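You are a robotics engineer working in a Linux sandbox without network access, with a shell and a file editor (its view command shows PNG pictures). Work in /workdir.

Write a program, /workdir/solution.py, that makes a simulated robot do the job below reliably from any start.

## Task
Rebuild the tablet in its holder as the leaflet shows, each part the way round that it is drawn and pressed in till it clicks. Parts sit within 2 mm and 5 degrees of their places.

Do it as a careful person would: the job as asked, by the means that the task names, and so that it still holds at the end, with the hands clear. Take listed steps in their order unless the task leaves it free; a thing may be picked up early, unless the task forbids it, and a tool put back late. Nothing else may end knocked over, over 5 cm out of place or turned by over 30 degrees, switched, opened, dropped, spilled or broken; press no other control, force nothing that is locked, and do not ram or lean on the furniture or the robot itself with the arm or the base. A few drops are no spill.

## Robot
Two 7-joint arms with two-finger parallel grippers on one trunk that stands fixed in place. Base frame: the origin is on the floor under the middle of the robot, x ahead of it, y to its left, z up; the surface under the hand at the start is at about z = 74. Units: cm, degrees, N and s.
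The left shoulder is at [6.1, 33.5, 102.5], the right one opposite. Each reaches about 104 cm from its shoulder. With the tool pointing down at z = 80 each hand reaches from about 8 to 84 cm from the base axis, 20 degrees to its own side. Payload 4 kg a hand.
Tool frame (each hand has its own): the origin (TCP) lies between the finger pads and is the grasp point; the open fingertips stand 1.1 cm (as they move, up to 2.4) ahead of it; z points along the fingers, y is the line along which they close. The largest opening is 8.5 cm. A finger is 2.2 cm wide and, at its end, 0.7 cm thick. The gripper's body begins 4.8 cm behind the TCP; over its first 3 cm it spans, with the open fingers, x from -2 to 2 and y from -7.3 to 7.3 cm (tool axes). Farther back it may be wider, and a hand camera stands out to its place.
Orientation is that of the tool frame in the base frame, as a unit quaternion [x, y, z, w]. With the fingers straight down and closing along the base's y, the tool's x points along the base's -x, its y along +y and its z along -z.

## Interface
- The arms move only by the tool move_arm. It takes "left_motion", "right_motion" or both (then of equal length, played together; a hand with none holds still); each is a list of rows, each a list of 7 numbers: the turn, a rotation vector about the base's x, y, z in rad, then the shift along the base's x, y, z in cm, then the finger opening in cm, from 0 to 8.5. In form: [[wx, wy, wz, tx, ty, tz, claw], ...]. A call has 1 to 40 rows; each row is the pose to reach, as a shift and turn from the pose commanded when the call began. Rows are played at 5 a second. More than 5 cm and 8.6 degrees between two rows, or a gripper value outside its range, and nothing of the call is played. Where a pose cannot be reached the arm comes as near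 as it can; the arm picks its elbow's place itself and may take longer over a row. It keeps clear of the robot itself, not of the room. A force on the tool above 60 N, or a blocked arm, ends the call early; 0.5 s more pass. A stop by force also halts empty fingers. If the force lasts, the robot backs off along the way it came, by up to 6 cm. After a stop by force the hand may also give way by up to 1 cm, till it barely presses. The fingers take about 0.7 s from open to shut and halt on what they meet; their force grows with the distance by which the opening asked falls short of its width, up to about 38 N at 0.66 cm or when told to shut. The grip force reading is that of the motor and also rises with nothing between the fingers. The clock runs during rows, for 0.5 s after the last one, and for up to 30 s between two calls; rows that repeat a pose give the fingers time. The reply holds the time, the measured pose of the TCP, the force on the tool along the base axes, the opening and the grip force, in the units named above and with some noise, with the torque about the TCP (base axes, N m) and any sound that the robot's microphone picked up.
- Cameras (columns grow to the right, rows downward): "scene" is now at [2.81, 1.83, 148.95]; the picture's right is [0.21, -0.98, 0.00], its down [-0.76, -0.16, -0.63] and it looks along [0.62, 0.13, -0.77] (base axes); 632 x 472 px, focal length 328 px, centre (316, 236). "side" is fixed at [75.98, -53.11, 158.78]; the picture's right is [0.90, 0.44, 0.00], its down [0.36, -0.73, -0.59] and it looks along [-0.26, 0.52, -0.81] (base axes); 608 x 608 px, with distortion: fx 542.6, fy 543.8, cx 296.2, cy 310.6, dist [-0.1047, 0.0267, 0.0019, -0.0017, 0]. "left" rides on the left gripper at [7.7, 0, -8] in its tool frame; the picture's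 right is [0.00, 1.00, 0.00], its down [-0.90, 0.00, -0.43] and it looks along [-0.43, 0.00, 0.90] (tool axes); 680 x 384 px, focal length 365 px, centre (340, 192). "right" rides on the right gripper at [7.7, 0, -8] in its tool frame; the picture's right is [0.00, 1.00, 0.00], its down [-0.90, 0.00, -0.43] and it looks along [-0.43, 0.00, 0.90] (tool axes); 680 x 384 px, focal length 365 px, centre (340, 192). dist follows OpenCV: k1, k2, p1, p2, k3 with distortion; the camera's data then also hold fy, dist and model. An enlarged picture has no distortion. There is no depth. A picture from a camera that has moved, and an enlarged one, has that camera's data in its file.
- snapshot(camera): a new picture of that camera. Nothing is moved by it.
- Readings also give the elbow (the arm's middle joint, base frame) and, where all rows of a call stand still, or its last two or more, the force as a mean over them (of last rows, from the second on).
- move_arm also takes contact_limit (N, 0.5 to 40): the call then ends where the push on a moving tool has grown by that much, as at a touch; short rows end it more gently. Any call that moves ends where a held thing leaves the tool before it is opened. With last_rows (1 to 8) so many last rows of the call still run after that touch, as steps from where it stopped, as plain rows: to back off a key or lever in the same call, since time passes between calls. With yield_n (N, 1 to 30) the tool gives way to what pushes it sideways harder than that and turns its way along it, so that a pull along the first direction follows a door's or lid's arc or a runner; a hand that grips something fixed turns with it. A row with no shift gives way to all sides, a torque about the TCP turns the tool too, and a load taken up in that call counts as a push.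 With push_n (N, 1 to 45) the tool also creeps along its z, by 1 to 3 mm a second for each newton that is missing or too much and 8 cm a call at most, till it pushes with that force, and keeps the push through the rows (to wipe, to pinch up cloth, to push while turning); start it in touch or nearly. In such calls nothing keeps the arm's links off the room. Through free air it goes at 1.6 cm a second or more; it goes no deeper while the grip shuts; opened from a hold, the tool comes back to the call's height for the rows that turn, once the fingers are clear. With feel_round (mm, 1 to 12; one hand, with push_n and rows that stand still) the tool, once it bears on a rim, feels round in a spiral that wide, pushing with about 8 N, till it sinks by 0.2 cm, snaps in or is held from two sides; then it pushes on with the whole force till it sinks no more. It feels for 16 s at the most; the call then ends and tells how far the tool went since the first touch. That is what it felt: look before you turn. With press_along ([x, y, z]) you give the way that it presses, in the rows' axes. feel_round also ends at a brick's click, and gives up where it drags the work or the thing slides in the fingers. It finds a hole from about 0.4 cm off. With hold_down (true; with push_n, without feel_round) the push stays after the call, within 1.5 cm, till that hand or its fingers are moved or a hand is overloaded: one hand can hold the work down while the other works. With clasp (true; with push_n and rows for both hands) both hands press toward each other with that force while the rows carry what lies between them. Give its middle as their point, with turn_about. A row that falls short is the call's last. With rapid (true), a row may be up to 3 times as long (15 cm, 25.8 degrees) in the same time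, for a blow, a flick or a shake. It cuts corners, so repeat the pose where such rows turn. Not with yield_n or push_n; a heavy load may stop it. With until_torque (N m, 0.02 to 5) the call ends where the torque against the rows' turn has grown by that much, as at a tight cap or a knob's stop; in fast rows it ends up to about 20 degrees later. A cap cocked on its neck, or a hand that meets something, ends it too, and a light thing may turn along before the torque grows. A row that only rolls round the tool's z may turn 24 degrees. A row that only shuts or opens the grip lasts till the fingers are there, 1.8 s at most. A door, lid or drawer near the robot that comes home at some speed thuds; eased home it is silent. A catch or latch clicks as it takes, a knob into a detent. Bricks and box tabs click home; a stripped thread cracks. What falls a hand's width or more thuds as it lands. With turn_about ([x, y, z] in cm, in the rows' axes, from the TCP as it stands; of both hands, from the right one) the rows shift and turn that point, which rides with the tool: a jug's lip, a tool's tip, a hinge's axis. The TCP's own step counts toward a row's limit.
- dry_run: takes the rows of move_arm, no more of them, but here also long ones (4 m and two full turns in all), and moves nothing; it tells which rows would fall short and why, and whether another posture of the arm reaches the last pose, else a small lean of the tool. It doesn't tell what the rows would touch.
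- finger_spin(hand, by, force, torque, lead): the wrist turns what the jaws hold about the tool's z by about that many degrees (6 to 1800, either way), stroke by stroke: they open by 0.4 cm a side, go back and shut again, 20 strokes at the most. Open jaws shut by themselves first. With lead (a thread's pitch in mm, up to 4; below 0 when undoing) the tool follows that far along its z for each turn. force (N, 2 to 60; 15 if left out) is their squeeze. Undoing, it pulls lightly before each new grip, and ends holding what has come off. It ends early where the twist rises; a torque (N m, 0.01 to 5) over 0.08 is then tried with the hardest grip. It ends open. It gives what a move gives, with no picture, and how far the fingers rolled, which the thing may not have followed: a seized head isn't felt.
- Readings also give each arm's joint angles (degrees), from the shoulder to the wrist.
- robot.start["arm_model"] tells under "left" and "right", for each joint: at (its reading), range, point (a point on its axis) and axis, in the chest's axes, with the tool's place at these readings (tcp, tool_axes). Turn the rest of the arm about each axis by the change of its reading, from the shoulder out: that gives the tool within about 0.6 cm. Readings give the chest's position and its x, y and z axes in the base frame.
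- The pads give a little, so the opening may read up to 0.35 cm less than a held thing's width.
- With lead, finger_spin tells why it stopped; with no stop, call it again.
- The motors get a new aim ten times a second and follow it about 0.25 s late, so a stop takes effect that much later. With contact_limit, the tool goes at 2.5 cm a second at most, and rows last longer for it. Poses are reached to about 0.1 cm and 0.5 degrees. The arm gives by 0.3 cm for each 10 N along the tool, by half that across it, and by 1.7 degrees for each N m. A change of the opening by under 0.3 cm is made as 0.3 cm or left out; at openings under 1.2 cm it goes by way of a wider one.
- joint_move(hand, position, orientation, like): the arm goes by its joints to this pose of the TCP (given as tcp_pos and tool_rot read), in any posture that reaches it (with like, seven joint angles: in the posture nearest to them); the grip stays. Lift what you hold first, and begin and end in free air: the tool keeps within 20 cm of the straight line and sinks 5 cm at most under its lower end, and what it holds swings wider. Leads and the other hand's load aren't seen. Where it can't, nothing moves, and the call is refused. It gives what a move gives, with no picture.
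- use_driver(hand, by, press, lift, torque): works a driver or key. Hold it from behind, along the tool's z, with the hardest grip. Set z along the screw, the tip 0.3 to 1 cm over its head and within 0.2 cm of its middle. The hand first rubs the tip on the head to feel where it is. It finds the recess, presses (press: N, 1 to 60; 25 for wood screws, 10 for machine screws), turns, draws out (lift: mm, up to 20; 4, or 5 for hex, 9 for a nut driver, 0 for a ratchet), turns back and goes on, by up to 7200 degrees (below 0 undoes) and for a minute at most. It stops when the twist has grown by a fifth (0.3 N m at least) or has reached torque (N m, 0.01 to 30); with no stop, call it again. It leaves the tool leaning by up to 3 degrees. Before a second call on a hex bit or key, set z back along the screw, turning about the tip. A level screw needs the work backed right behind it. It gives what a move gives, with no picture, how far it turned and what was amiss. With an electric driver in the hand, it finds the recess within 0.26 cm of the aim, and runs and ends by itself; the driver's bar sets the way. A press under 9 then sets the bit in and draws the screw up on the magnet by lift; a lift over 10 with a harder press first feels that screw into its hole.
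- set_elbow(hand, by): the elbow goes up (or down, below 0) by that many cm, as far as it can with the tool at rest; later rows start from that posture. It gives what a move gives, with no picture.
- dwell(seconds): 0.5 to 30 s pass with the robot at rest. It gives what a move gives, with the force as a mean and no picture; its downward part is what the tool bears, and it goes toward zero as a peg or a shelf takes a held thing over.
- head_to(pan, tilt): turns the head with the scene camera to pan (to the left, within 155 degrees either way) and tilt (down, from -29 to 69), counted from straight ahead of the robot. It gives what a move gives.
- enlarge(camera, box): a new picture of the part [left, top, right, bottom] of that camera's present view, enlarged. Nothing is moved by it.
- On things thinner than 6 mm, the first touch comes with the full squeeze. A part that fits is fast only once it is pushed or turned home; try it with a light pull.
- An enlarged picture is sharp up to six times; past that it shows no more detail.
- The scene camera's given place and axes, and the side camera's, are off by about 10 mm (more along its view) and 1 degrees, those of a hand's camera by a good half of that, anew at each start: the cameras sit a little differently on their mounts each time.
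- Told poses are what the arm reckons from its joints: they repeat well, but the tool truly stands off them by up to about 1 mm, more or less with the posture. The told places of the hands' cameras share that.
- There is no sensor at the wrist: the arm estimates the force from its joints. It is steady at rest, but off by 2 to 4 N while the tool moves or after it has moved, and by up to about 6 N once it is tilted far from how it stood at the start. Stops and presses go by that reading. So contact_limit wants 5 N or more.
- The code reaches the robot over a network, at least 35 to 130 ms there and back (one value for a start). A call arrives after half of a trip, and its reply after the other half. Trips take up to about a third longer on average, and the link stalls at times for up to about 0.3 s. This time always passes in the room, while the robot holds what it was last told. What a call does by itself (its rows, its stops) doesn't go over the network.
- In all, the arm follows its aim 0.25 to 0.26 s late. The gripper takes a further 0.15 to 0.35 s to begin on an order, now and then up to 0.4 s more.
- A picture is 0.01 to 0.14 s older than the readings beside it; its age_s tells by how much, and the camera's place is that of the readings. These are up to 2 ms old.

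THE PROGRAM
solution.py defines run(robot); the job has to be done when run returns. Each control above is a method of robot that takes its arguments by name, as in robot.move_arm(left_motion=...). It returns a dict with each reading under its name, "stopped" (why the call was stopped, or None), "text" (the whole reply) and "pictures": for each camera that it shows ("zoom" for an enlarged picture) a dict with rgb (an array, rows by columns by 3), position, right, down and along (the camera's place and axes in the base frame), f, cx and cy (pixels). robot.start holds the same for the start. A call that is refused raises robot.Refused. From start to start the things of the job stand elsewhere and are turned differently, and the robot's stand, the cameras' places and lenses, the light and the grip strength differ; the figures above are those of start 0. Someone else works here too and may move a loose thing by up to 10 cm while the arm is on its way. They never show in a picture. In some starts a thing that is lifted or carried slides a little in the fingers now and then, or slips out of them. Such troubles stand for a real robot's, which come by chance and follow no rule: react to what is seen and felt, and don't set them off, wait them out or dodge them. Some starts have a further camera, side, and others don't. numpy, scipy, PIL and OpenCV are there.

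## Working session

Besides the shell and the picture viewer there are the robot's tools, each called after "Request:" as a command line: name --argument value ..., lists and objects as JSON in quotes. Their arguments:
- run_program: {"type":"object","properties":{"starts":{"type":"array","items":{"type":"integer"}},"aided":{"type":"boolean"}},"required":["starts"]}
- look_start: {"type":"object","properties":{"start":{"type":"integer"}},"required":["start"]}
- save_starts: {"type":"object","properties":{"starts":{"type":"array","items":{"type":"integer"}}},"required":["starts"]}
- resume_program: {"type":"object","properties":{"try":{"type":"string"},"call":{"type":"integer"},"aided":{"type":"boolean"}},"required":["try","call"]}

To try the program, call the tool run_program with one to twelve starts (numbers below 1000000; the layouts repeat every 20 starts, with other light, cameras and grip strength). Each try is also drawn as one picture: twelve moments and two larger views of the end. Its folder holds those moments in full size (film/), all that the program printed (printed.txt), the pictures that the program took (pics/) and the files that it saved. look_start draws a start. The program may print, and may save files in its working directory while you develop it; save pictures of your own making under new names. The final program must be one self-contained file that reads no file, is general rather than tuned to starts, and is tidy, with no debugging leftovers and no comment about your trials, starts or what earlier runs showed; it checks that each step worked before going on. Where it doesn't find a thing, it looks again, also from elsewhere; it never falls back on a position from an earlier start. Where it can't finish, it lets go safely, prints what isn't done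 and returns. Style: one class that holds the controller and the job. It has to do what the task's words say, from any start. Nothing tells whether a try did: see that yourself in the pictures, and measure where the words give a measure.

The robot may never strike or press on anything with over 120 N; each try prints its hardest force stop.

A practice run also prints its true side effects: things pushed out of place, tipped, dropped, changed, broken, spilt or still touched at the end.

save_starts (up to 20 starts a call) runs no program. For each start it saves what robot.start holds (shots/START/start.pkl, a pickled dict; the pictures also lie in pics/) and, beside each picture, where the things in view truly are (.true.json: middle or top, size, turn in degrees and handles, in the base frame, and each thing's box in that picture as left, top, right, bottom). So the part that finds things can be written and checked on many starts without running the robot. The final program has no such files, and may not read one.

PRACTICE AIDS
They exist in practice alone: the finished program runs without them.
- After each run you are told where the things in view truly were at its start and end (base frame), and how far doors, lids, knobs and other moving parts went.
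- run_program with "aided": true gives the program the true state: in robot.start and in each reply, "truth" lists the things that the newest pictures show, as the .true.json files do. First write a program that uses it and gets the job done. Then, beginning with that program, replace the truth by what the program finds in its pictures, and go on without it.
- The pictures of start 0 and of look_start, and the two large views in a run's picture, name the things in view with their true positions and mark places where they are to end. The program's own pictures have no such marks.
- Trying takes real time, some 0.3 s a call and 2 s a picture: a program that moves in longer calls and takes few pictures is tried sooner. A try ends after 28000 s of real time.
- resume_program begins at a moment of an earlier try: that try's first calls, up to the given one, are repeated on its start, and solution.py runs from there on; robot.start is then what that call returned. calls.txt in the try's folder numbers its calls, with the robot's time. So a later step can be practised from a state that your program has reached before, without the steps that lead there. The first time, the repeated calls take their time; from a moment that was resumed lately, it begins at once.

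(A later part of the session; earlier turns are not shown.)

```bash
cd /workdir; cat dev/debug.py dev/build.py dev/sum.py dev/lg.sh dev/tr.py dev/views.py dev/resume.sh dev/ed.py; cat dev/mock.py
```

```text
# ======== development hooks ========
import time as _time, pickle as _pickle
np.set_printoptions(precision=2, suppress=True, linewidth=220)
_LOG = open("log.txt", "w"); _VIEWS = []; _J = [None]
def log(*a):
    print("%6.1f" % _J[0].reply["time_s"], *a, file=_LOG); _LOG.flush()
def _v(p): return to_vector(p).round(2)
def _wrap(name, after):
    orig = getattr(Rebuild, name)
    def f(self, *a, **k):
        try: r = orig(self, *a, **k)
        except Setback as e:
            if name in ("play", "fit_part", "prepare"): log("  !!", name, e)
            if name == "play": _play(self, None, *a, **k)
            raise
        try: after(self, r, *a, **k)
        except Exception as e: log('  hook', name, repr(e))
        return r
    setattr(Rebuild, name, f)
_init = Rebuild.__init__
def _i(self, robot): _init(self, robot); _J[0] = self
Rebuild.__init__ = _i
_fit = fit
def fit(views, edges, pose, reach, spread):
    r = _fit(views, edges, pose, reach, spread)
    if edges is COVER.edges: log('   coverfit', _v(r[0]), '%.2f' % r[1])
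    for v in views[-1:]:
        if getattr(v, "best", (0, 0, -1))[2] < r[1] or len(views) > 1: v.best = (edges, r[0], r[1], pose)
    return r
def _look(self, v, hand, thing=None, pose=None, margin=0):
    import inspect
    v.tag = "%d %s %s %s" % (len(_VIEWS), inspect.stack()[2].function, hand.name[0], thing.name if thing else ""); v.t = self.reply["time_s"]
    _VIEWS.append(v); v.truth = list(_TRUTH)
    if thing is not None and thing.name == "back cover": log("   truth", [(t["centre"], t["yaw"], t["tilt"]) for t in _TRUTH if t["name"] == "back cover"])
    if VERBOSE > 1: log("      mount", _v(inverse(v.tool) @ v.told))
    for o in _VIEWS[-40:-39]: o.rgb = o.rgb.astype(np.uint8); o.clear = o.clear.astype(np.uint8)
_wrap("look", _look)
def _play(self, r, hand, rows, **k):
    t = self.reply["text"]; extra = [l for l in t.split("\n") if not l.startswith(("left", "right", "time", "chest", "head"))]
    if extra: log("   text:", [e[:200] for e in extra])
    if VERBOSE:
        import inspect
        fn = [s.function for s in inspect.stack()[2:6] if s.function not in ("f", "move", "travel")][:1]
        log("     ", fn, hand.name[0], "err", self.tool(hand)[:3, 3] - hand.aim[:3, 3], "F", self.force(hand), "w", self.width(hand), self.reply[hand.name + "_grip_force"], "q", np.round(self.reply[hand.name + "_joint angles"]).astype(int))
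VERBOSE = 1
_wrap("play", _play)
_wrap("find_tablet", lambda s, r: log("tablet", _v(s.poses["tablet"])))
_wrap("calibrate", lambda s, r, h: log("eye", h.name, _v(h.eye), "tablet", _v(s.poses["tablet"])))
_se = Rebuild.solve_eye
def _solve(hand, sightings, tablet, floor=None):
    r = _se(hand, sightings, tablet, floor)
    if len(sightings) >= 5 or floor: log("  solve", _v(hand.eye), _v(r), floor)
    if floor:
        for t, s in sightings: log("      res", _v(inverse(r) @ t @ hand.eye @ s))
    return r
Rebuild.solve_eye = staticmethod(_solve)
_wrap("survey", lambda s, r, p, things: log("survey", p, {t.name: [(_v(q)[[0, 1, 2, 5]]).tolist() for q in s.loose[t.name]] for t in things}))
_wrap("plan", lambda s, r, t, p, g, *a: log("PLAN", t.name, r and (r.hand.name, "cost %.1f" % r.cost, "w", r.width, "post", s.posture(r.hand, g @ r.grip)[0][3:])))
_wrap("measure", lambda s, r, h, t, p, o: log("  measured", _v(r), "z-floor %.2f" % (r[2, 3] - h.floor), "match %.2f" % _VIEWS[-1].best[2]))
_wrap("pick", lambda s, r, t, p, plan: log("  held", _v(plan.grip @ plan.hand.held), "match %.2f" % _VIEWS[-1].best[2], "w", s.width(plan.hand)))
_lah = Rebuild.look_at_held
def _lah2(s, h, t):
    old = h.held
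    try: _lah(s, h, t)
    finally: log("  slid", _v(inverse(old) @ h.held), "match %.2f" % getattr(_VIEWS[-1], "best", (0, 0, -1))[2], "w", s.width(h))
Rebuild.look_at_held = _lah2
_rf = Rebuild.refresh
def _rf2(s, h, b, *a):
    old = s.poses[b.name]; r = _rf(s, h, b, *a)
    log("  refresh", h.name[0], b.name, _v(inverse(old) @ r)[[0, 1, 2, 5]], "holder", _v(inverse(s.holder) @ r)[[0, 1, 5]] if b is TABLET else "", "match %.2f" % _VIEWS[-1].best[2]); return r
Rebuild.refresh = _rf2
_wrap("misfit", lambda s, r, *a: log("  CHECK", _v(inverse(r[1]) @ r[0])[[0, 1, 2, 5]], "match %.2f" % _VIEWS[-1].best[2]))
_wrap("draw", lambda s, r, *a: log("  DRAW"))
_wrap("prepare", lambda s, r: None)
_wrap("press", lambda s, r, *a: log("  PRESS clicks", s.clicks, "of", len(s.done) + 1))
_wrap("free_spot", lambda s, r, *a: log("  RELAY", _v(inverse(s.poses["tablet"]) @ r)))
_wrap("fit_part", lambda s, r, *a: None)
for _n in ("pinch_cover", "carry_cover", "lay_cover"): _wrap(_n, lambda s, r, *a, _n=_n: log("  done", _n, [(h.name, _v(h.held)) for h in s.hands if h.held is not None]))
_ds = Rebuild.do_step
def _state(s): return dict(poses=s.poses, loose=s.loose, done=len(s.done), clicks=s.clicks, holder=s.holder, hands=[dict(floor=h.floor, eye=h.eye, aim=h.aim, claw=h.claw, parked=h.parked) for h in s.hands])
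def _ds2(s, step):
    log("STEP", len(s.done), step[0].name, "call", _CALLS[0]); _pickle.dump(_state(s), open("state%02d.pkl" % len(s.done), "wb"))
    if not _ds(s, step): log("GAVE UP", step[0].name); print("GAVE UP", step[0].name); s.clicks = len(s.done) + 1; s.poses[step[0].name] = s.poses[step[1].name] @ step[2]
    return True
Rebuild.do_step = _ds2
def restore(s, path):
    st = _pickle.load(open(path, "rb")); s.poses, s.loose, s.clicks = st["poses"], st["loose"], st["clicks"]; s.done = STEPS[:st["done"]]
    s.holder = st.get("holder", s.poses["tablet"]); [s.loose.setdefault(t[0].name, []) for t in STEPS]
    for h in s.hands: h.floor = s.holder[2, 3]
    for h, d in zip(s.hands, st["hands"]): vars(h).update(d)
_CALLS = [0]
class _Counted:
    def __init__(self, r): self._r = r; self.start = r.start; self.Refused = r.Refused
    def __getattr__(self, n):
        f = getattr(self._r, n)
        def g(**k):
            _CALLS[0] += 1; r = f(**k)
            if "truth" in r and r.get("pictures"): _TRUTH[:] = r["truth"]["things"] if isinstance(r["truth"], dict) else r["truth"]
            return r
        return g
_TRUTH = []
def main(robot): Rebuild(robot).run()
def run(robot):
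    t0 = _time.time()
    try: main(_Counted(robot))
    except Exception as e:
        import traceback; log('!! CRASH', traceback.format_exc()); print('CRASH', repr(e))
    finally:
        log("real", _time.time() - t0, "cpu", _time.process_time(), "views", len(_VIEWS))
        out = []
        for v in _VIEWS:
            d = dict(vars(v)); d.pop("rgb8", None); d["rgb"] = cv2.imencode(".jpg", v.rgb.astype(np.uint8), [1, 97, cv2.IMWRITE_JPEG_SAMPLING_FACTOR, cv2.IMWRITE_JPEG_SAMPLING_FACTOR_444])[1]; d["clear"] = cv2.imencode(".png", v.clear.astype(np.uint8))[1]
            out.append(d)
        _pickle.dump(out, open("views.pkl", "wb"))
import glob,sys
s=''.join(open(f).read() for f in sorted(glob.glob('/workdir/src/*.py')))
if 'final' not in sys.argv: s+=open('/workdir/dev/debug.py').read()
for f in sys.argv[1:]:
    if f.endswith('.py'): s+=open(f).read()
open('/workdir/solution.py','w').write(s); compile(s,'solution.py','exec')
# usage: sum.py RUN  -> short digest of each start of a run
import sys,glob,re
for d in sorted(glob.glob('/workdir/runs/%03d_*'%int(sys.argv[1]))):
    try: L=open(d+'/log.txt').read().split('\n')
    except OSError: print(d,'no log'); continue
    print('==',d.split('/')[-1], [l.strip() for l in L if ' real ' in l]); step=''; row=[]
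    for l in L:
        if ' STEP ' in l: step=' '.join(l.split()[2:-2])
        if '!!' in l or 'DRAW' in l or 'GAVE' in l or ('text:' in l and 'snap' not in l and 'stops so far' not in l): print('  ',step,'|',' '.join(l.split())[:170])
        if ' slid ' in l:
            v=[float(x) for x in re.search(r'\[(.*?)\]',l)[1].split()]
            if max(map(abs,v[:3]))>0.05 or abs(v[5])>1.5: print('  ',step,'|',' '.join(l.split()))
        if ' CHECK ' in l:
            v=[float(x) for x in re.search(r'\[(.*?)\]',l)[1].split()]; row.append('%d/%.1f'%(round(100*(v[0]**2+v[1]**2)**.5),abs(v[3])))
        if ' STEP ' in l: row.append('|')
    print('  ',' '.join(row))
#!/bin/bash
# usage: lg.sh RUN:START T0 T1 [width]
n=${1%%:*}; st=${1#*:}; awk -v a=$2 -v b=$3 '$1>=a && $1<=b' /workdir/runs/$(printf %03d $n)_*start$st/log.txt | sed -E "s/np.float64//g; s/ +/ /g; s/\['([a-z_]+)'\]/\1/; s/\[ /[/g; s/ \]/]/g" | cut -c1-${4:-105}
# usage: tr.py RUN:START word T0 T1 -> views with the truth of a thing
exec(open('/workdir/dev/views.py').read().split("if __name__")[0])
for v in load(sys.argv[1]):
    if float(sys.argv[3])<=v.t<=float(sys.argv[4]): print(v.tag,v.t,'%.2f'%v.best[2] if hasattr(v,'best') else '',[(t['centre'],t['yaw'],t['tilt']) for t in v.truth if sys.argv[2] in t['name']])
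# usage: views.py RUN COLS SCALE  index|a-b|word ...
exec(open('/workdir/dev/lib.py').read())
def folder(run):
    if run=='-': return sorted(glob.glob('/workdir/runs/*'))[-1]
    n,_,st=run.partition(':')
    return glob.glob('/workdir/runs/%03d_*%s'%(int(n),'start'+st if st else ''))[0]
def load(run):
    run=folder(run)
    V=[Record(**d) for d in pickle.load(open(run+'/views.pkl','rb'))]
    return V
def unpack(v):
    if v.rgb.ndim<3: v.rgb=cv2.imdecode(v.rgb,1).astype(np.float32); v.clear=cv2.imdecode(v.clear,0).astype(np.float32)
    return v
if __name__=='__main__':
    V=load(sys.argv[1]); cols=int(sys.argv[2]); k=float(sys.argv[3]); sel=[]
    for a in sys.argv[4:]:
        if a.isdigit(): sel.append(V[int(a)])
        elif a[0].isdigit(): i,j=map(int,a.split('-')); sel+=V[i:j+1]
        else: sel+=[v for v in V if all(w in v.tag for w in a.split('+'))]
    ims=[]
    for v in sel:
        unpack(v); im=cv2.resize(v.rgb.astype(np.uint8),None,fx=k,fy=k,interpolation=cv2.INTER_AREA if k<1 else cv2.INTER_CUBIC)
        cs,_=cv2.findContours(cv2.resize(v.clear,im.shape[1::-1]).astype(np.uint8),cv2.RETR_LIST,cv2.CHAIN_APPROX_SIMPLE); cv2.drawContours(im,cs,-1,(0,160,0),1)
        if hasattr(v,'best'): overlay(v,v.best[0],v.best[1],k,im=im)
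        cv2.putText(im,v.tag+(' %.2f'%v.best[2] if hasattr(v,'best') else ''),(3,14),0,0.45,(255,255,0),1); ims.append(im)
    tile(ims,cols)
#!/bin/bash
# usage: resume.sh RUNNO STEP [LASTSTEP]  -> builds solution.py that restores the state and prints the call number
n=${1%%:*}; st=${1#*:}; d=$(ls -d /workdir/runs/$(printf %03d $n)_*start$st)
cat > /tmp/p_resume.py <<EOF

def main(robot):
    j = Rebuild(robot); restore(j, "$d/state$(printf %02d $2).pkl")
    j.poses.setdefault("main board", j.poses["tablet"] @ STEPS[0][2])
    for step in STEPS[$2:${3:-17}]:
        j.do_step(step); j.done.append(step)
    for hand in j.hands: j.park(hand)
EOF
python3 /workdir/dev/build.py /tmp/p_resume.py; grep "STEP $2 " $d/log.txt; basename $d
class Ed:
    def __init__(self,p): self.p=p; self.s=open(p).read()
    def rep(self,old,new):
        assert self.s.count(old)==1,(self.s.count(old),old); self.s=self.s.replace(old,new); return self
    def between(self,a,b,new):
        i=self.s.index(a); j=self.s.index(b,i); self.s=self.s[:i]+new+self.s[j:]; return self
    def save(self): open(self.p,'w').write(self.s)
# kinematic mock for smoke tests. usage: mock.py START [fault words: slip=N move=N off=N]
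import sys,os,json,glob,time
os.makedirs('/tmp/mock%s'%sys.argv[1],exist_ok=True); os.chdir('/tmp/mock%s'%sys.argv[1])
exec(compile(open('/workdir/solution.py').read(),'solution.py','exec'))
F=dict(a.split('=') for a in sys.argv[2:])
NAMES={'antenna module':'antenna','tablet battery':'battery'}
KINDS={s[0].name:s[0] for s in STEPS}
TAB={0:(60,12),9:(70,12),13:(70,7),15:(65,-3)}
class Mock:
    class Refused(Exception): pass
    def __init__(s,n):
        seen={}
        for f in glob.glob('/workdir/shots/%d/pics/*.true.json'%n):
            d=json.load(open(f)); d=d['things'] if isinstance(d,dict) else d
            for t in d: seen[(t['name'],tuple(t['centre']))]=t
        s.parts=[]
        for t in seen.values():
            k=KINDS[NAMES.get(t['name'],t['name'])]
            s.parts.append(Record(kind=k,pose=shift(*t['centre'][:2],77.25 if k is COVER else 75.51)@turn(z=t['yaw']),seated=False))
        bats=[p for p in s.parts if p.kind is BATTERY]
        s.parts.append(Record(kind=PLATE,pose=shift(*(bats[0].pose[:3,3]+bats[1].pose[:3,3])/2)@turn(z=yaw_of(bats[0].pose))@shift(0,-8.3),seated=False))
        s.tab=shift(*TAB[n],75.96)@turn(z=-90)
        s.h={n:Record(aim=shift(45,12*k,105)@DOWN,pose=shift(45,12*k,105)@DOWN,w=8.5,held=None,F=0,g=0) for n,k in(('left',1),('right',-1))}
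        s.t=0; s.start=s.read(); s.picks=0
    def read(s,text=''):
        r=dict(time_s=s.t,stopped=None,text=text,pictures={})
        for n,h in s.h.items():
            r.update({n+'_tcp_pos':h.pose[:3,3].tolist(),n+'_tool_rot':Rotation.from_matrix(h.pose[:3,:3]).as_quat().tolist(),n+'_force':[0,0,h.F],n+'_grip_width':h.w,n+'_grip_force':h.g,n+'_joint angles':[0]*7})
        return r
    def dwell(s,seconds): return s.read()
    def joint_move(s,hand,position,orientation,like):
        p=shift(*position); p[:3,:3]=Rotation.from_quat(orientation).as_matrix(); s.h[hand].aim=s.h[hand].pose=p; return s.read()
    def seat(s,p):
        c=[(s.tab@(STEPS[0][2] if b is BOARD else STEPS[-3][2] if b is COVER else np.eye(4))@q) for k,b,q in STEPS if k is p.kind]
        return min(c,key=lambda q:norm(q[:3,3]-p.pose[:3,3]))
    def drop(s,p):
        q=s.seat(p); d=norm(q[:2,3]-p.pose[:2,3])
        p.pose=levelled(p.pose,q[2,3]+0.1 if d<3 else 74.01-p.kind.foot)
        if p.kind is COVER and d<4: p.pose=q@shift(0.2,-0.3,0.1)
    def move_arm(s,left_motion=None,right_motion=None,**o):
        text=''
        for n,m in(('left',left_motion),('right',right_motion)):
            if not m: continue
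            h=s.h[n]; base=h.aim; assert len(m)<=40
            for r in m:
                s.t+=.2; p=base.copy(); p[:3,:3]=Rotation.from_rotvec(r[:3]).as_matrix()@base[:3,:3]; p[:3,3]+=r[3:6]
                d=to_vector(inverse(h.aim)@p); assert norm(d[:3])<=5 and norm(d[3:])<=8.6 and 0<=r[6]<=8.5,(d,r)
                st=Rebuild.stretch(Record(shoulder=SHOULDER*[1,1 if n=='left' else -1,1]),p)
                if st>73.6: text='short'; print('SHORT',n,st)
                old=h.pose; h.aim=p; ground,on=74.0,None; pt=carry_points(p,(0,0,2.3))
                if abs(carry_points(inverse(s.tab),pt)[:2]/[10.2,6.3]).max()<1: ground=75.96
                for q in s.parts:
                    if h.held is None and (h.w<0.6 or h.w<2*q.kind.half[0]-1.5 and abs(p[:3,1]@q.pose[:3,0])>.9 and q.kind.spread) and p[2,2]<-.75 and abs(carry_points(inverse(q.pose),pt)[:2]/(q.kind.half+.3)).max()<1 and q.pose[2,3]+q.kind.height>ground: ground,on=q.pose[2,3]+q.kind.height,q
                pen=max(0,ground-lowest(p,h.w)); h.pose=shift(z=pen)@p; was=h.F; h.F=pen*11
                if on and not on.seated and 0<h.F<8 and was>2: on.pose=levelled(levelled(h.pose@DOWN)@inverse(levelled(old@DOWN))@on.pose,on.pose[2,3])
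                if on and not on.seated and h.F>15 and norm(s.seat(on)[:2,3]-on.pose[:2,3])<.3: on.seated=True; on.pose=s.seat(on); text+='heard: snap\n'
                if h.held is None:
                    for q in s.parts:
                        l=carry_points(inverse(q.pose),pt)
                        if q.kind is COVER: w=.65; near=r[6]==0 and norm(l-[0,-4.3,-.3])<1.5 and p[2,2]>-.9
                        else: w=1.2 if q.kind is MOTOR else 2*abs((inverse(q.pose)@p)[:2,1])@q.kind.half; near=norm(l[:2])<1.2 and abs(l[2])<.6
                        if near and r[6]<w<h.w and not q.seated:
                            h.held=q; h.w=w; h.g=18; s.picks+=1; h.rel=inverse(h.pose)@q.pose; h.rows=0
                            if q.kind is COVER: h.rel=inverse(shift(*NEAR_EDGE)@SIDEWAYS@shift(0,THICKNESS/2,1.9-tip(THICKNESS)))
                if h.held is None: h.w=r[6]
                else:
                    h.held.pose=h.pose@h.rel; h.rows+=1
                    if F.get('off')==str(s.picks) and r[6]>h.w: h.held.pose=h.held.pose@shift(.5,.3)@turn(z=8)
                    if r[6]>h.w or F.get('slip')==str(s.picks) and h.rows==14: s.drop(h.held); h.held=None; h.w=r[6]; h.g=0
        s.t+=.5; return s.read(text)
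    def snapshot(s,camera): return dict(text='',pictures={camera:s.render(camera,[0,0,680,384])})
    def enlarge(s,camera,box): return dict(text='',pictures={'zoom':s.render(camera,box)})
    def render(s,n,b):
        cam=np.eye(4); cam[:3,:3]=np.array([[0,1,0],[-.9023,0,-.431],[-.431,0,.9023]]).T; cam[:3,3]=7.6,0,-8; cam=s.h[n].pose@cam
        k=680/(b[2]-b[0]); v=Record(pose=cam@shift(.1,-.2,.3),f=365*k,centre=(np.array([340,192])-b[:2])*k)
        im=np.full((768,1360,3),(60,85,140),np.uint8)
        def paint(pose,shapes):
            for q in shapes:
                o=outline(q,.2)[0]; pts=np.vstack([np.c_[o,np.full(len(o),z)] for z in (q.top,q.top if q.foot is None else q.foot)])
                if q.corner==0: pts=np.array([[*(q.middle+q.half*(a,c)),q.top] for a in(-1,1) for c in(-1,1)])
                for pp,c in ((pts,.7),(pts[pts[:,2]==q.top],1)):
                    px=project(v,carry_points(pose,pp))*2-.5
                    if abs(px).max()<2e4: cv2.fillConvexPoly(im,cv2.convexHull((px*16).astype(np.int32)),[c*x for x in q.colour],cv2.LINE_8,4)
        paint(s.tab,TABLET.shapes+SCREWS)
        for p in sorted(s.parts,key=lambda p:p.pose[2,3]): paint(p.pose,p.kind.shapes)
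        im=cv2.GaussianBlur(cv2.resize(im,(680,384),interpolation=cv2.INTER_AREA),(0,0),.6)
        return dict(rgb=im,position=cam[:3,3],right=cam[:3,0],down=cam[:3,1],along=cam[:3,2],f=v.f,cx=v.centre[0],cy=v.centre[1])
m=Mock(int(sys.argv[1])); run(m); print('seated',sum(p.seated for p in m.parts),'of',len(m.parts),'t',m.t)
```

```bash
cd /workdir; python3 dev/sum.py 24 | cut -c1-220 | awk 'length>0' | head -130
```

```text
== 024_start0 ['1326.6 real 1310.2319762706757 cpu 192.948718984 views 450']
   4 small camera | 298.4 !! play the right arm stopped: stopped in row 11 (right hand): the held thing left the tool; the commanded pose is now the measured one
   4 small camera | 298.4 text: ['stopped in row 11 (right hand): the held thing left the tool; the commanded pose is now the measured one']
   4 small camera | 298.4 !! fit_part the right arm stopped: stopped in row 11 (right hand): the held thing left the tool; the commanded pose is now the measured one
   4 small camera | 322.8 DRAW
   4 small camera | 333.1 DRAW
   4 small camera | 341.3 !! play the left arm stopped: stopped in row 2 (left hand): the force on the tool passed its limit at 60 N (the readings are from after the stop); the commanded pos
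   4 small camera | 341.3 !! fit_part the left arm stopped: stopped in row 2 (left hand): the force on the tool passed its limit at 60 N (the readings are from after the stop); the commanded
   6 card reader | 435.3 !! play the left arm stopped: stopped in row 4 (left hand): the held thing left the tool; the commanded pose is now the measured one
   6 card reader | 435.3 !! fit_part the left arm stopped: stopped in row 4 (left hand): the held thing left the tool; the commanded pose is now the measured one
   6 card reader | 530.8 !! fit_part it does not lie flat where it was seen
   6 card reader | 628.5 !! play the left arm stopped: stopped in row 3 (left hand): the force on the tool passed its limit at 68 N (the readings are from after the stop); the commanded pos
   6 card reader | 628.5 !! fit_part the left arm stopped: stopped in row 3 (left hand): the force on the tool passed its limit at 68 N (the readings are from after the stop); the commanded
   6 card reader | 723.3 !! fit_part it does not lie flat where it was seen
   6 card reader | 817.4 !! fit_part it does not lie flat where it was seen
   6 card reader | 912.2 !! fit_part it does not lie flat where it was seen
   6 card reader | 915.8 GAVE UP card reader
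   7 antenna | 937.5 slid [-0.08 -0.01 -0. 0. 0. -0.06] match 0.98 w 0.89
   14 back cover | 1236.5 DRAW
   | 6/0.2 4/0.1 | 2/0.7 2/0.7 | 4/0.1 1/0.1 | 8/0.3 11/0.4 | 31/17.9 20/0.4 19/0.6 1/0.8 | 5/0.1 2/0.0 | | 6/0.4 2/0.3 | 1/0.4 4/0.4 | 3/0.1 1/0.0 | 1/0.4 1/0.3 | 4/0.1 3/0.1 | 1/0.4 1/0.5 | 2/0.1 2/0.2 | 27/0.2 4/0.4 1
== 024_start13 ['1297.0 real 1214.2330632209778 cpu 79.019388245 views 255']
   4 small camera | 406.5 DRAW
   4 small camera | 417.3 DRAW
   4 small camera | 428.1 DRAW
   4 small camera | 438.6 DRAW
   4 small camera | 448.8 DRAW
   4 small camera | 458.3 DRAW
   4 small camera | 458.3 !! fit_part it does not go into its place
   4 small camera | 484.6 slid [ 0.04 0.26 -0. 0. 0. -0.18] match 0.66 w 0.99
   4 small camera | 500.5 DRAW
   4 small camera | 542.1 !! fit_part it does not click in
   8 charging board | 740.5 DRAW
   8 charging board | 750.5 !! fit_part it does not sit right in its place
   9 headphone socket | 814.6 !! fit_part it does not click in
   9 headphone socket | 865.3 !! fit_part it does not click in
   10 loudspeaker | 923.7 DRAW
   10 loudspeaker | 934.9 DRAW
   10 loudspeaker | 945.5 DRAW
   10 loudspeaker | 956.0 DRAW
   10 loudspeaker | 965.7 DRAW
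   10 loudspeaker | 976.0 DRAW
   10 loudspeaker | 976.0 !! fit_part it does not go into its place
   12 battery | 1083.6 text: ['heard: pop']
   13 battery | 1116.7 text: ['heard: pop']
   14 back cover | 1194.9 DRAW
   14 back cover | 1209.9 text: ['heard: pop']
   | 2/0.2 2/0.0 | 6/0.2 1/0.2 | 1/0.3 1/0.4 | 3/0.7 2/1.0 | 181/5.9 36/0.1 35/0.1 34/0.1 33/0.1 35/0.2 3/2.7 4/0.8 3/0.6 3/0.2 | 2/0.0 1/0.0 | 3/0.4 0/0.4 | 2/0.0 1/0.6 | 15/0.1 4/0.9 28/0.2 3/0.9 | 1/0.8 1/0.8 1/0.4 2/
== 024_start15 ['822.3 real 797.3099050521851 cpu 66.880865828 views 196']
   14 back cover | 680.2 DRAW
   15 white plate | 700.5 !! play the right arm stopped: out of reach
   15 white plate | 745.5 DRAW
   15 white plate | 755.5 DRAW
   16 camera window | 804.9 DRAW
   | 5/0.5 3/0.1 | 1/0.6 2/0.3 | 4/0.3 10/0.1 | 3/0.6 4/1.3 | 4/0.5 4/0.3 | 8/0.0 2/0.1 | 5/0.7 2/0.7 | 2/0.2 4/0.3 | 1/0.8 3/0.3 | 2/0.5 2/0.7 | 4/0.2 1/0.0 | 3/0.0 1/0.3 | 5/0.4 2/0.2 | 3/0.1 3/0.3 | 17/0.4 6/0.7 8/0.7
== 024_start9 ['1444.5 real 1268.814962387085 cpu 100.142189473 views 263']
   2 small shield | 246.6 !! play the right arm stopped: stopped in row 11 (right hand): the held thing left the tool; the commanded pose is now the measured one
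   2 small shield | 246.6 text: ['stopped in row 11 (right hand): the held thing left the tool; the commanded pose is now the measured one']
   2 small shield | 246.6 !! fit_part the right arm stopped: stopped in row 11 (right hand): the held thing left the tool; the commanded pose is now the measured one
   2 small shield | 271.2 !! fit_part the grip missed it
   2 small shield | 304.4 !! fit_part the grip missed it
   2 small shield | 336.7 !! fit_part the grip missed it
   2 small shield | 369.3 !! fit_part the grip missed it
   2 small shield | 401.6 !! fit_part the grip missed it
   2 small shield | 405.3 GAVE UP small shield
   4 small camera | 576.7 !! fit_part it does not click in
   8 charging board | 811.2 slid [-0. -0.11 -0. 0. 0. -0.49] match 0.82 w 2.0
   8 charging board | 859.4 DRAW
   9 headphone socket | 931.9 !! fit_part it does not click in
   9 headphone socket | 983.9 !! fit_part it does not click in
   10 loudspeaker | 1048.2 text: ['heard: pop']
   11 loudspeaker | 1101.0 text: ['heard: pop']
   13 battery | 1155.7 !! play the left arm stopped: stopped in row 11 (left hand): the held thing left the tool; the commanded pose is now the measured one
   13 battery | 1155.7 text: ['stopped in row 11 (left hand): the held thing left the tool; the commanded pose is now the measured one']
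   13 battery | 1155.7 !! fit_part the left arm stopped: stopped in row 11 (left hand): the held thing left the tool; the commanded pose is now the measured one
   13 battery | 1180.3 !! fit_part it slipped out of the fingers
   13 battery | 1204.0 !! fit_part it slipped out of the fingers
   13 battery | 1222.8 !! play the left arm stopped: stopped in row 1 (left hand): the force on the tool passed its limit at 60 N (the readings are from after the stop); the commanded po
   13 battery | 1222.8 !! fit_part the left arm stopped: stopped in row 1 (left hand): the force on the tool passed its limit at 60 N (the readings are from after the stop); the commande
   13 battery | 1243.0 !! play the left arm stopped: stopped in row 4 (left hand): the force on the tool passed its limit at 60 N (the readings are from after the stop); the commanded po
   13 battery | 1243.0 !! fit_part the left arm stopped: stopped in row 4 (left hand): the force on the tool passed its limit at 60 N (the readings are from after the stop); the commande
   13 battery | 1265.7 !! fit_part it slipped out of the fingers
   13 battery | 1269.4 GAVE UP battery
   14 back cover | 1339.0 DRAW
   | 5/0.5 4/0.1 | 3/0.1 1/0.3 | | 1/0.2 2/0.2 | 6/0.1 3/0.6 1/0.1 | 6/0.0 1/0.0 | 5/0.2 1/0.1 | 3/0.3 1/0.2 | 15/2.6 3/1.7 4/1.1 | 3/0.1 7/0.0 7/0.3 2/0.6 | 2/2.1 2/1.3 | 2/1.6 1/0.7 | 4/0.3 3/0.2 | | 33/0.3 4/0.1 14/0.
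```

```bash
cd /workdir; dev/lg.sh 24:9 225 275 150 | grep -v "stops so far"; python3 dev/tr.py 24:9 "small shield" 225 310
```

```text
 227.5 park l err [0.01 -0.04 -0.06] F [0.8 -2.4 -1.8] w 0.0 36.0 q [-54 13 -44 101 10 70 98]
 232.1 view_from_above r err [-0.07 0.09 -0.08] F [-2.5 0.9 0.2] w 8.52 0.1 q [42 58 4 35 -3 86 -40]
 232.1 RELAY [0. -16. -1.95 0. 0. -0.]
 232.1 PLAN small shield ('right', 'cost 0.5', 'w', (2.0), 'post', array([-0. , 0. , 0. , -89.45]))
 232.1 PLAN small shield ('left', 'cost 5.6', 'w', (2.0), 'post', array([-2. , -0.01, -0. , 90.38]))
 235.5 pick r err [0.02 -0.03 0.03] F [-2.1 1.6 -2.] w 2.79 0.0 q [2 58 -15 55 13 68 68]
 236.7 measure r err [-0.03 -0.03 -0.05] F [-0.8 0.9 -1.2] w 2.79 0.0 q [3 51 -15 72 14 59 63]
 238.1 measure r err [-0.04 0. 0.] F [0.3 1.4 0.2] w 2.79 0.1 q [2 58 -15 55 13 68 68]
 238.1 measured [69.62 -23.64 75.54 0. 0. -96.88] z-floor -0.45 match 1.00
 239.2 pick r err [-0.05 0.03 -0.03] F [-0.1 0. -0.5] w 2.79 0.1 q [2 60 -14 57 14 65 67]
 240.8 pick r err [-0.04 0.02 -0.01] F [-1.3 2.1 0.6] w 2.79 0.1 q [2 61 -14 57 14 63 67]
 242.6 pick r err [0.03 -0.02 -0.02] F [-1.5 2.1 0.7] w 2.0 18.1 q [2 61 -14 57 14 63 67]
 243.8 pick r err [0.06 -0.06 0.01] F [-1.3 0.9 -1.6] w 2.0 18.5 q [2 60 -15 56 14 65 67]
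 243.8 held [-0.04 -0.09 0.02 0. 0.06 0.04] match 1.00 w 2.0
 246.6 !! play the right arm stopped: stopped in row 11 (right hand): the held thing left the tool; the commanded pose is now the measured one
 246.6 text: ['stopped in row 11 (right hand): the held thing left the tool; the commanded pose is now the measured one']
 246.6 set_down r err [0. 0. 0.] F [0. 0.2 -0.1] w 1.68 0.1 q [26 58 -14 61 14 63 48]
 246.6 !! fit_part the right arm stopped: stopped in row 11 (right hand): the held thing left the tool; the commanded pose is now the measured one
 247.9 release r err [-0.03 0.03 -0.01] F [-0.4 0.6 0.2] w 2.0 0.2 q [26 58 -15 61 14 63 48]
 249.3 lift r err [-0.01 0.01 0.09] F [-0.9 0.7 0.2] w 2.0 0.0 q [26 54 -15 59 13 68 48]
 253.0 park r err [-0.03 -0.05 0.] F [-0.5 1. -1.1] w 2.0 0.0 q [-29 9 -13 102 2 69 106]
 258.7 view_from_above l err [0.04 -0.01 -0.02] F [-1.2 0.2 -2.3] w 8.52 0.0 q [30 47 -2 46 2 87 -32]
 258.7 survey [58.83 0.83 77.61] {'small shield': [[61.13, -3.68, 74.31, -74.01]]}
 258.7 PLAN small shield ('left', 'cost 4.1', 'w', (2.0), 'post', array([-2. , -0.01, -0. , 90.38]))
 263.5 pick l err [0.02 0.06 -0.05] F [0.4 -0.9 -0.9] w 2.79 0.0 q [27 61 -17 52 14 68 34]
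 265.1 measure l err [0.02 0.06 0.02] F [0. -2.2 -0.2] w 2.79 0.1 q [21 55 -17 66 15 60 36]
 266.7 measure l err [0.02 0.02 -0.05] F [0.4 -1.4 -0.5] w 2.79 0.1 q [27 61 -16 52 14 68 34]
 266.7 measured [61.02 -3.66 74.05 0. -0. -74.07] z-floor -1.99 match 0.85
 267.8 pick l err [-0.01 0.04 -0.03] F [-0.6 0.4 -0.3] w 2.79 0.0 q [27 63 -16 54 15 64 33]
 269.4 pick l err [0.2 0.06 0.54] F [-0.2 -0.4 6.5] w 2.83 1.1 q [27 63 -16 54 15 62 33]
 271.2 pick l err [0.43 0.12 0.64] F [1.7 -0.1 6.3] w 1.79 2.3 q [27 63 -16 54 15 62 33]
 271.2 !! fit_part the grip missed it
 273.1 release l err [0.43 0.13 0.64] F [-1.6 -1.8 -1.] w 2.04 0.0 q [27 63 -16 54 15 62 33]
 274.9 lift l err [0.08 0.03 0.04] F [-1.2 -1.3 -1.3] w 2.04 0.1 q [27 60 -16 52 14 68 34]
52 view_from_above r  232.1  [([69.7, -23.6, 75.7], -96.0, 0)]
53 sight r small shield 236.7 1.00 [([69.7, -23.6, 75.7], -96.0, 0)]
54 sight r small shield 238.1 1.00 [([69.7, -23.6, 75.7], -96.0, 0)]
55 pick r small shield 242.6 1.00 [([69.7, -23.6, 75.7], -97.0, 2)]
56 view_from_above l  258.7  [([61.0, -3.6, 74.2], -74.0, 0)]
57 survey l small shield 258.7 1.00 [([61.0, -3.6, 74.2], -74.0, 0)]
58 sight l small shield 265.1 1.00 [([61.0, -3.6, 74.2], -74.0, 0)]
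59 sight l small shield 266.7 0.85 [([61.0, -3.6, 74.2], -74.0, 0)]
60 pick l small shield 271.2 1.00 [([61.0, -3.6, 74.2], -74.0, 0)]
61 view_from_above r  283.9  [([61.0, -3.6, 74.2], -74.0, 0)]
62 survey r small shield 283.9 0.95 [([61.0, -3.6, 74.2], -74.0, 0)]
63 sight l small shield 298.4 1.00 [([61.0, -3.6, 74.2], -74.0, 0)]
64 sight l small shield 300.1 0.94 [([61.0, -3.6, 74.2], -74.0, 0)]
65 pick l small shield 304.4 1.00 [([61.0, -3.6, 74.2], -74.0, 0)]
```

```bash
cd /workdir; dev/lg.sh 24:9 520 600 130 | grep -v "stops so far"
```

```text
 521.4 pick l err [0.02 -0.01 0.09] F [0.1 0.1 1.4] w 1.79 0.0 q [26 46 2 96 3 33 -29]
 523.4 pick l err [0.02 -0.05 0.11] F [0.6 0. 2.] w 1.0 25.8 q [26 46 1 96 3 33 -29]
 525.2 pick l err [0. -0.03 0.06] F [-0.6 -0.6 -3.6] w 1.0 26.2 q [26 42 1 95 3 38 -28]
 525.2 held [0.04 -0.04 -0.11 0.12 0.19 0.25] match 0.94 w 1.0
 528.0 set_down l err [0.02 -0.03 0.03] F [-0.8 -1.2 -2.5] w 1.0 25.8 q [23 70 1 30 1 74 -23]
 528.0 slid [0. -0. -0. 0. 0. 0.14] match 0.95 w 1.0
 528.0 refresh l tablet [0.04 -0.11 0.01 -0.01] holder [0.11 -0.02 1.] match 0.99
 529.6 set_down l err [0. -0.04 -0.03] F [1. 0.3 0.2] w 1.0 26.1 q [23 70 1 31 1 72 -23]
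 531.1 set_down l err [-0.02 0.01 -0.03] F [0.4 0.2 -0.8] w 1.0 25.7 q [23 71 1 32 1 72 -23]
 532.5 release l err [-0.01 0.01 -0.02] F [0.4 0.3 -0.8] w 1.33 0.0 q [23 71 1 32 1 72 -23]
 534.6 lift l err [-0.02 0. -0.09] F [-0.3 -0.6 -1.2] w 1.33 0.0 q [23 69 1 28 1 78 -22]
 535.6 square l err [0.02 -0.05 0.02] F [0. 1. -0.9] w 0.0 35.8 q [23 68 2 30 2 75 -23]
 535.6 refresh l tablet [0.04 -0. 0.02 -0.03] holder [0.15 -0.02 0.97] match 1.00
 535.6 CHECK [-0.06 -0.02 -0.03 -0.09] match 0.91
 537.0 press l err [0.03 0.03 -0.12] F [-0.9 0.1 -1.4] w 0.0 35.9 q [23 68 2 29 2 75 -23]
 539.5 press l err [-0.03 -0.01 0.08] F [-0.7 0.5 -2.9] w 0.0 35.7 q [23 70 2 33 2 70 -24]
 540.8 press l err [0.02 -0.02 0.42] F [-0.3 0.3 2.8] w 0.0 35.7 q [23 70 2 33 2 69 -24]
 542.0 press l err [0.14 -0.08 0.77] F [-0.3 0.3 8.] w 0.0 35.9 q [23 70 2 34 2 69 -24]
 543.2 press l err [0.2 -0.1 1.16] F [-1.2 1.1 11.2] w 0.0 36.4 q [23 70 2 34 2 68 -24]
 544.3 press l err [0.27 -0.12 1.55] F [-2.1 1.4 15.4] w 0.0 35.8 q [23 69 2 35 2 68 -24]
 545.5 press l err [0.34 -0.15 1.95] F [-2.3 1.3 19.4] w 0.0 35.8 q [23 69 2 35 2 67 -24]
 546.7 press l err [0.41 -0.18 2.34] F [-4.4 2.2 24.3] w 0.0 35.8 q [23 69 2 35 2 67 -24]
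 548.7 press l err [0.52 -0.21 2.74] F [-6.2 2.2 27.8] w 0.0 35.6 q [23 69 2 36 2 67 -24]
 550.6 press l err [0.67 -0.23 3.14] F [-4.1 1.9 31.7] w 0.0 35.4 q [23 68 2 37 2 66 -24]
 552.6 press l err [0.77 -0.26 3.54] F [-4.4 1.9 36.5] w 0.0 35.7 q [23 68 2 37 2 66 -24]
 554.8 press l err [-0.04 -0. 0.06] F [1.6 -0.1 -0.7] w 0.0 35.5 q [23 70 2 33 1 70 -24]
 556.5 lift l err [0.03 -0. 0.11] F [0.7 0.1 -0.4] w 0.0 36.1 q [23 68 2 29 1 75 -23]
 556.5 PRESS clicks 4 of 5
 557.5 press l err [0.04 -0. -0.01] F [0.4 0. -1.3] w 0.0 36.4 q [23 68 2 29 1 76 -23]
 559.0 press l err [0.04 0.02 -0.08] F [-0.2 -0.8 -2.6] w 0.0 35.7 q [23 70 2 32 1 70 -24]
 560.4 press l err [0.07 0.01 0.46] F [0.7 0.4 3.6] w 0.0 35.8 q [23 70 2 33 1 69 -24]
 561.6 press l err [0.19 -0.05 0.78] F [-0.1 0.7 7.7] w 0.0 35.7 q [23 70 2 34 1 69 -24]
 562.8 press l err [0.26 -0.08 1.16] F [-1.2 1. 10.8] w 0.0 35.7 q [23 70 2 34 1 69 -24]
 563.9 press l err [0.34 -0.1 1.55] F [-1.6 0.9 15.] w 0.0 36.3 q [23 70 2 34 1 68 -24]
 565.1 press l err [0.4 -0.13 1.95] F [-2.1 0.9 19.4] w 0.0 35.8 q [23 69 2 35 1 68 -24]
 566.3 press l err [0.46 -0.16 2.34] F [-2.7 1.3 23.9] w 0.0 35.6 q [23 69 2 36 1 67 -24]
 568.3 press l err [0.55 -0.18 2.74] F [-4.8 1.4 27.5] w 0.0 35.7 q [23 69 2 36 1 67 -24]
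 570.2 press l err [0.68 -0.22 3.14] F [-4. 1.1 31.6] w 0.0 35.8 q [23 69 2 36 1 66 -24]
 572.2 press l err [0.79 -0.24 3.53] F [-3.8 1.4 37.2] w 0.0 35.8 q [23 68 2 37 1 66 -24]
 574.4 press l err [0.05 -0. 0.08] F [0.5 0.4 -0.4] w 0.0 36.3 q [23 70 2 33 1 70 -24]
 576.7 lift l err [0.06 -0. -0.06] F [0.4 -0.2 -1.9] w 0.0 36.0 q [23 68 2 29 1 76 -23]
 576.7 PRESS clicks 4 of 5
 576.7 !! fit_part it does not click in
 579.2 release l err [0.07 -0. 0.01] F [0. -0.5 -1.] w 0.2 0.0 q [23 68 2 29 1 76 -23]
 581.0 lift l err [0.05 -0.04 0.07] F [0.8 -0.6 -1.6] w 0.2 0.0 q [23 67 2 23 1 83 -23]
 582.5 view_from_above l err [0.01 0. 0.04] F [0.8 -0.7 -1.1] w 8.52 0.0 q [22 57 0 27 0 88 -21]
 582.5 survey [74.51 5.92 76.29] {'small camera': [[74.42, 5.88, 75.62, -90.02]]}
 585.5 square l err [0.04 0.01 -0.07] F [0.6 -0.5 -1.] w 0.0 27.5 q [23 68 2 30 1 75 -23]
 585.5 refresh l tablet [-0.03 0.02 -0.07 0.04] holder [0.12 -0. 1.01] match 1.00
 585.5 CHECK [-0.01 -0.03 0.07 -0.57] match 0.89
 586.8 press l err [0.07 0.02 -0.05] F [0.5 -0.3 -1.3] w 0.0 27.2 q [23 68 2 29 1 75 -23]
 588.4 press l err [0.04 -0.02 -0.01] F [0.1 -0.5 -1.4] w 0.0 26.7 q [23 70 2 33 1 70 -23]
 589.8 press l err [0.13 -0.06 0.52] F [-0.1 0. 4.2] w 0.0 35.8 q [23 70 2 33 1 69 -23]
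 590.9 press l err [0.22 -0.09 0.86] F [-0.5 1. 7.9] w 0.0 35.8 q [23 70 2 34 1 69 -23]
 592.1 press l err [0.29 -0.1 1.24] F [-0.6 1.3 11.] w 0.0 35.6 q [23 70 2 34 1 68 -23]
 593.3 press l err [0.37 -0.14 1.63] F [-2.8 2.1 15.8] w 0.0 35.7 q [23 70 2 34 1 68 -23]
 594.4 press l err [0.45 -0.18 2.03] F [-2.5 1.9 20.4] w 0.0 36.3 q [23 69 2 35 1 68 -23]
 595.6 press l err [0.53 -0.22 2.43] F [-3.4 1.7 24.6] w 0.0 35.5 q [23 69 2 36 1 67 -23]
 597.6 press l err [0.63 -0.25 2.82] F [-3.8 1.9 29.3] w 0.0 35.9 q [23 69 2 36 1 67 -23]
 599.6 press l err [0.75 -0.28 3.22] F [-3.1 1.6 33.9] w 0.0 36.1 q [23 68 2 37 1 66 -24]
```

```bash
cd /workdir; python3 dev/views.py 24:9 2 1 56 57 59 60
```

```text
(no output)
```

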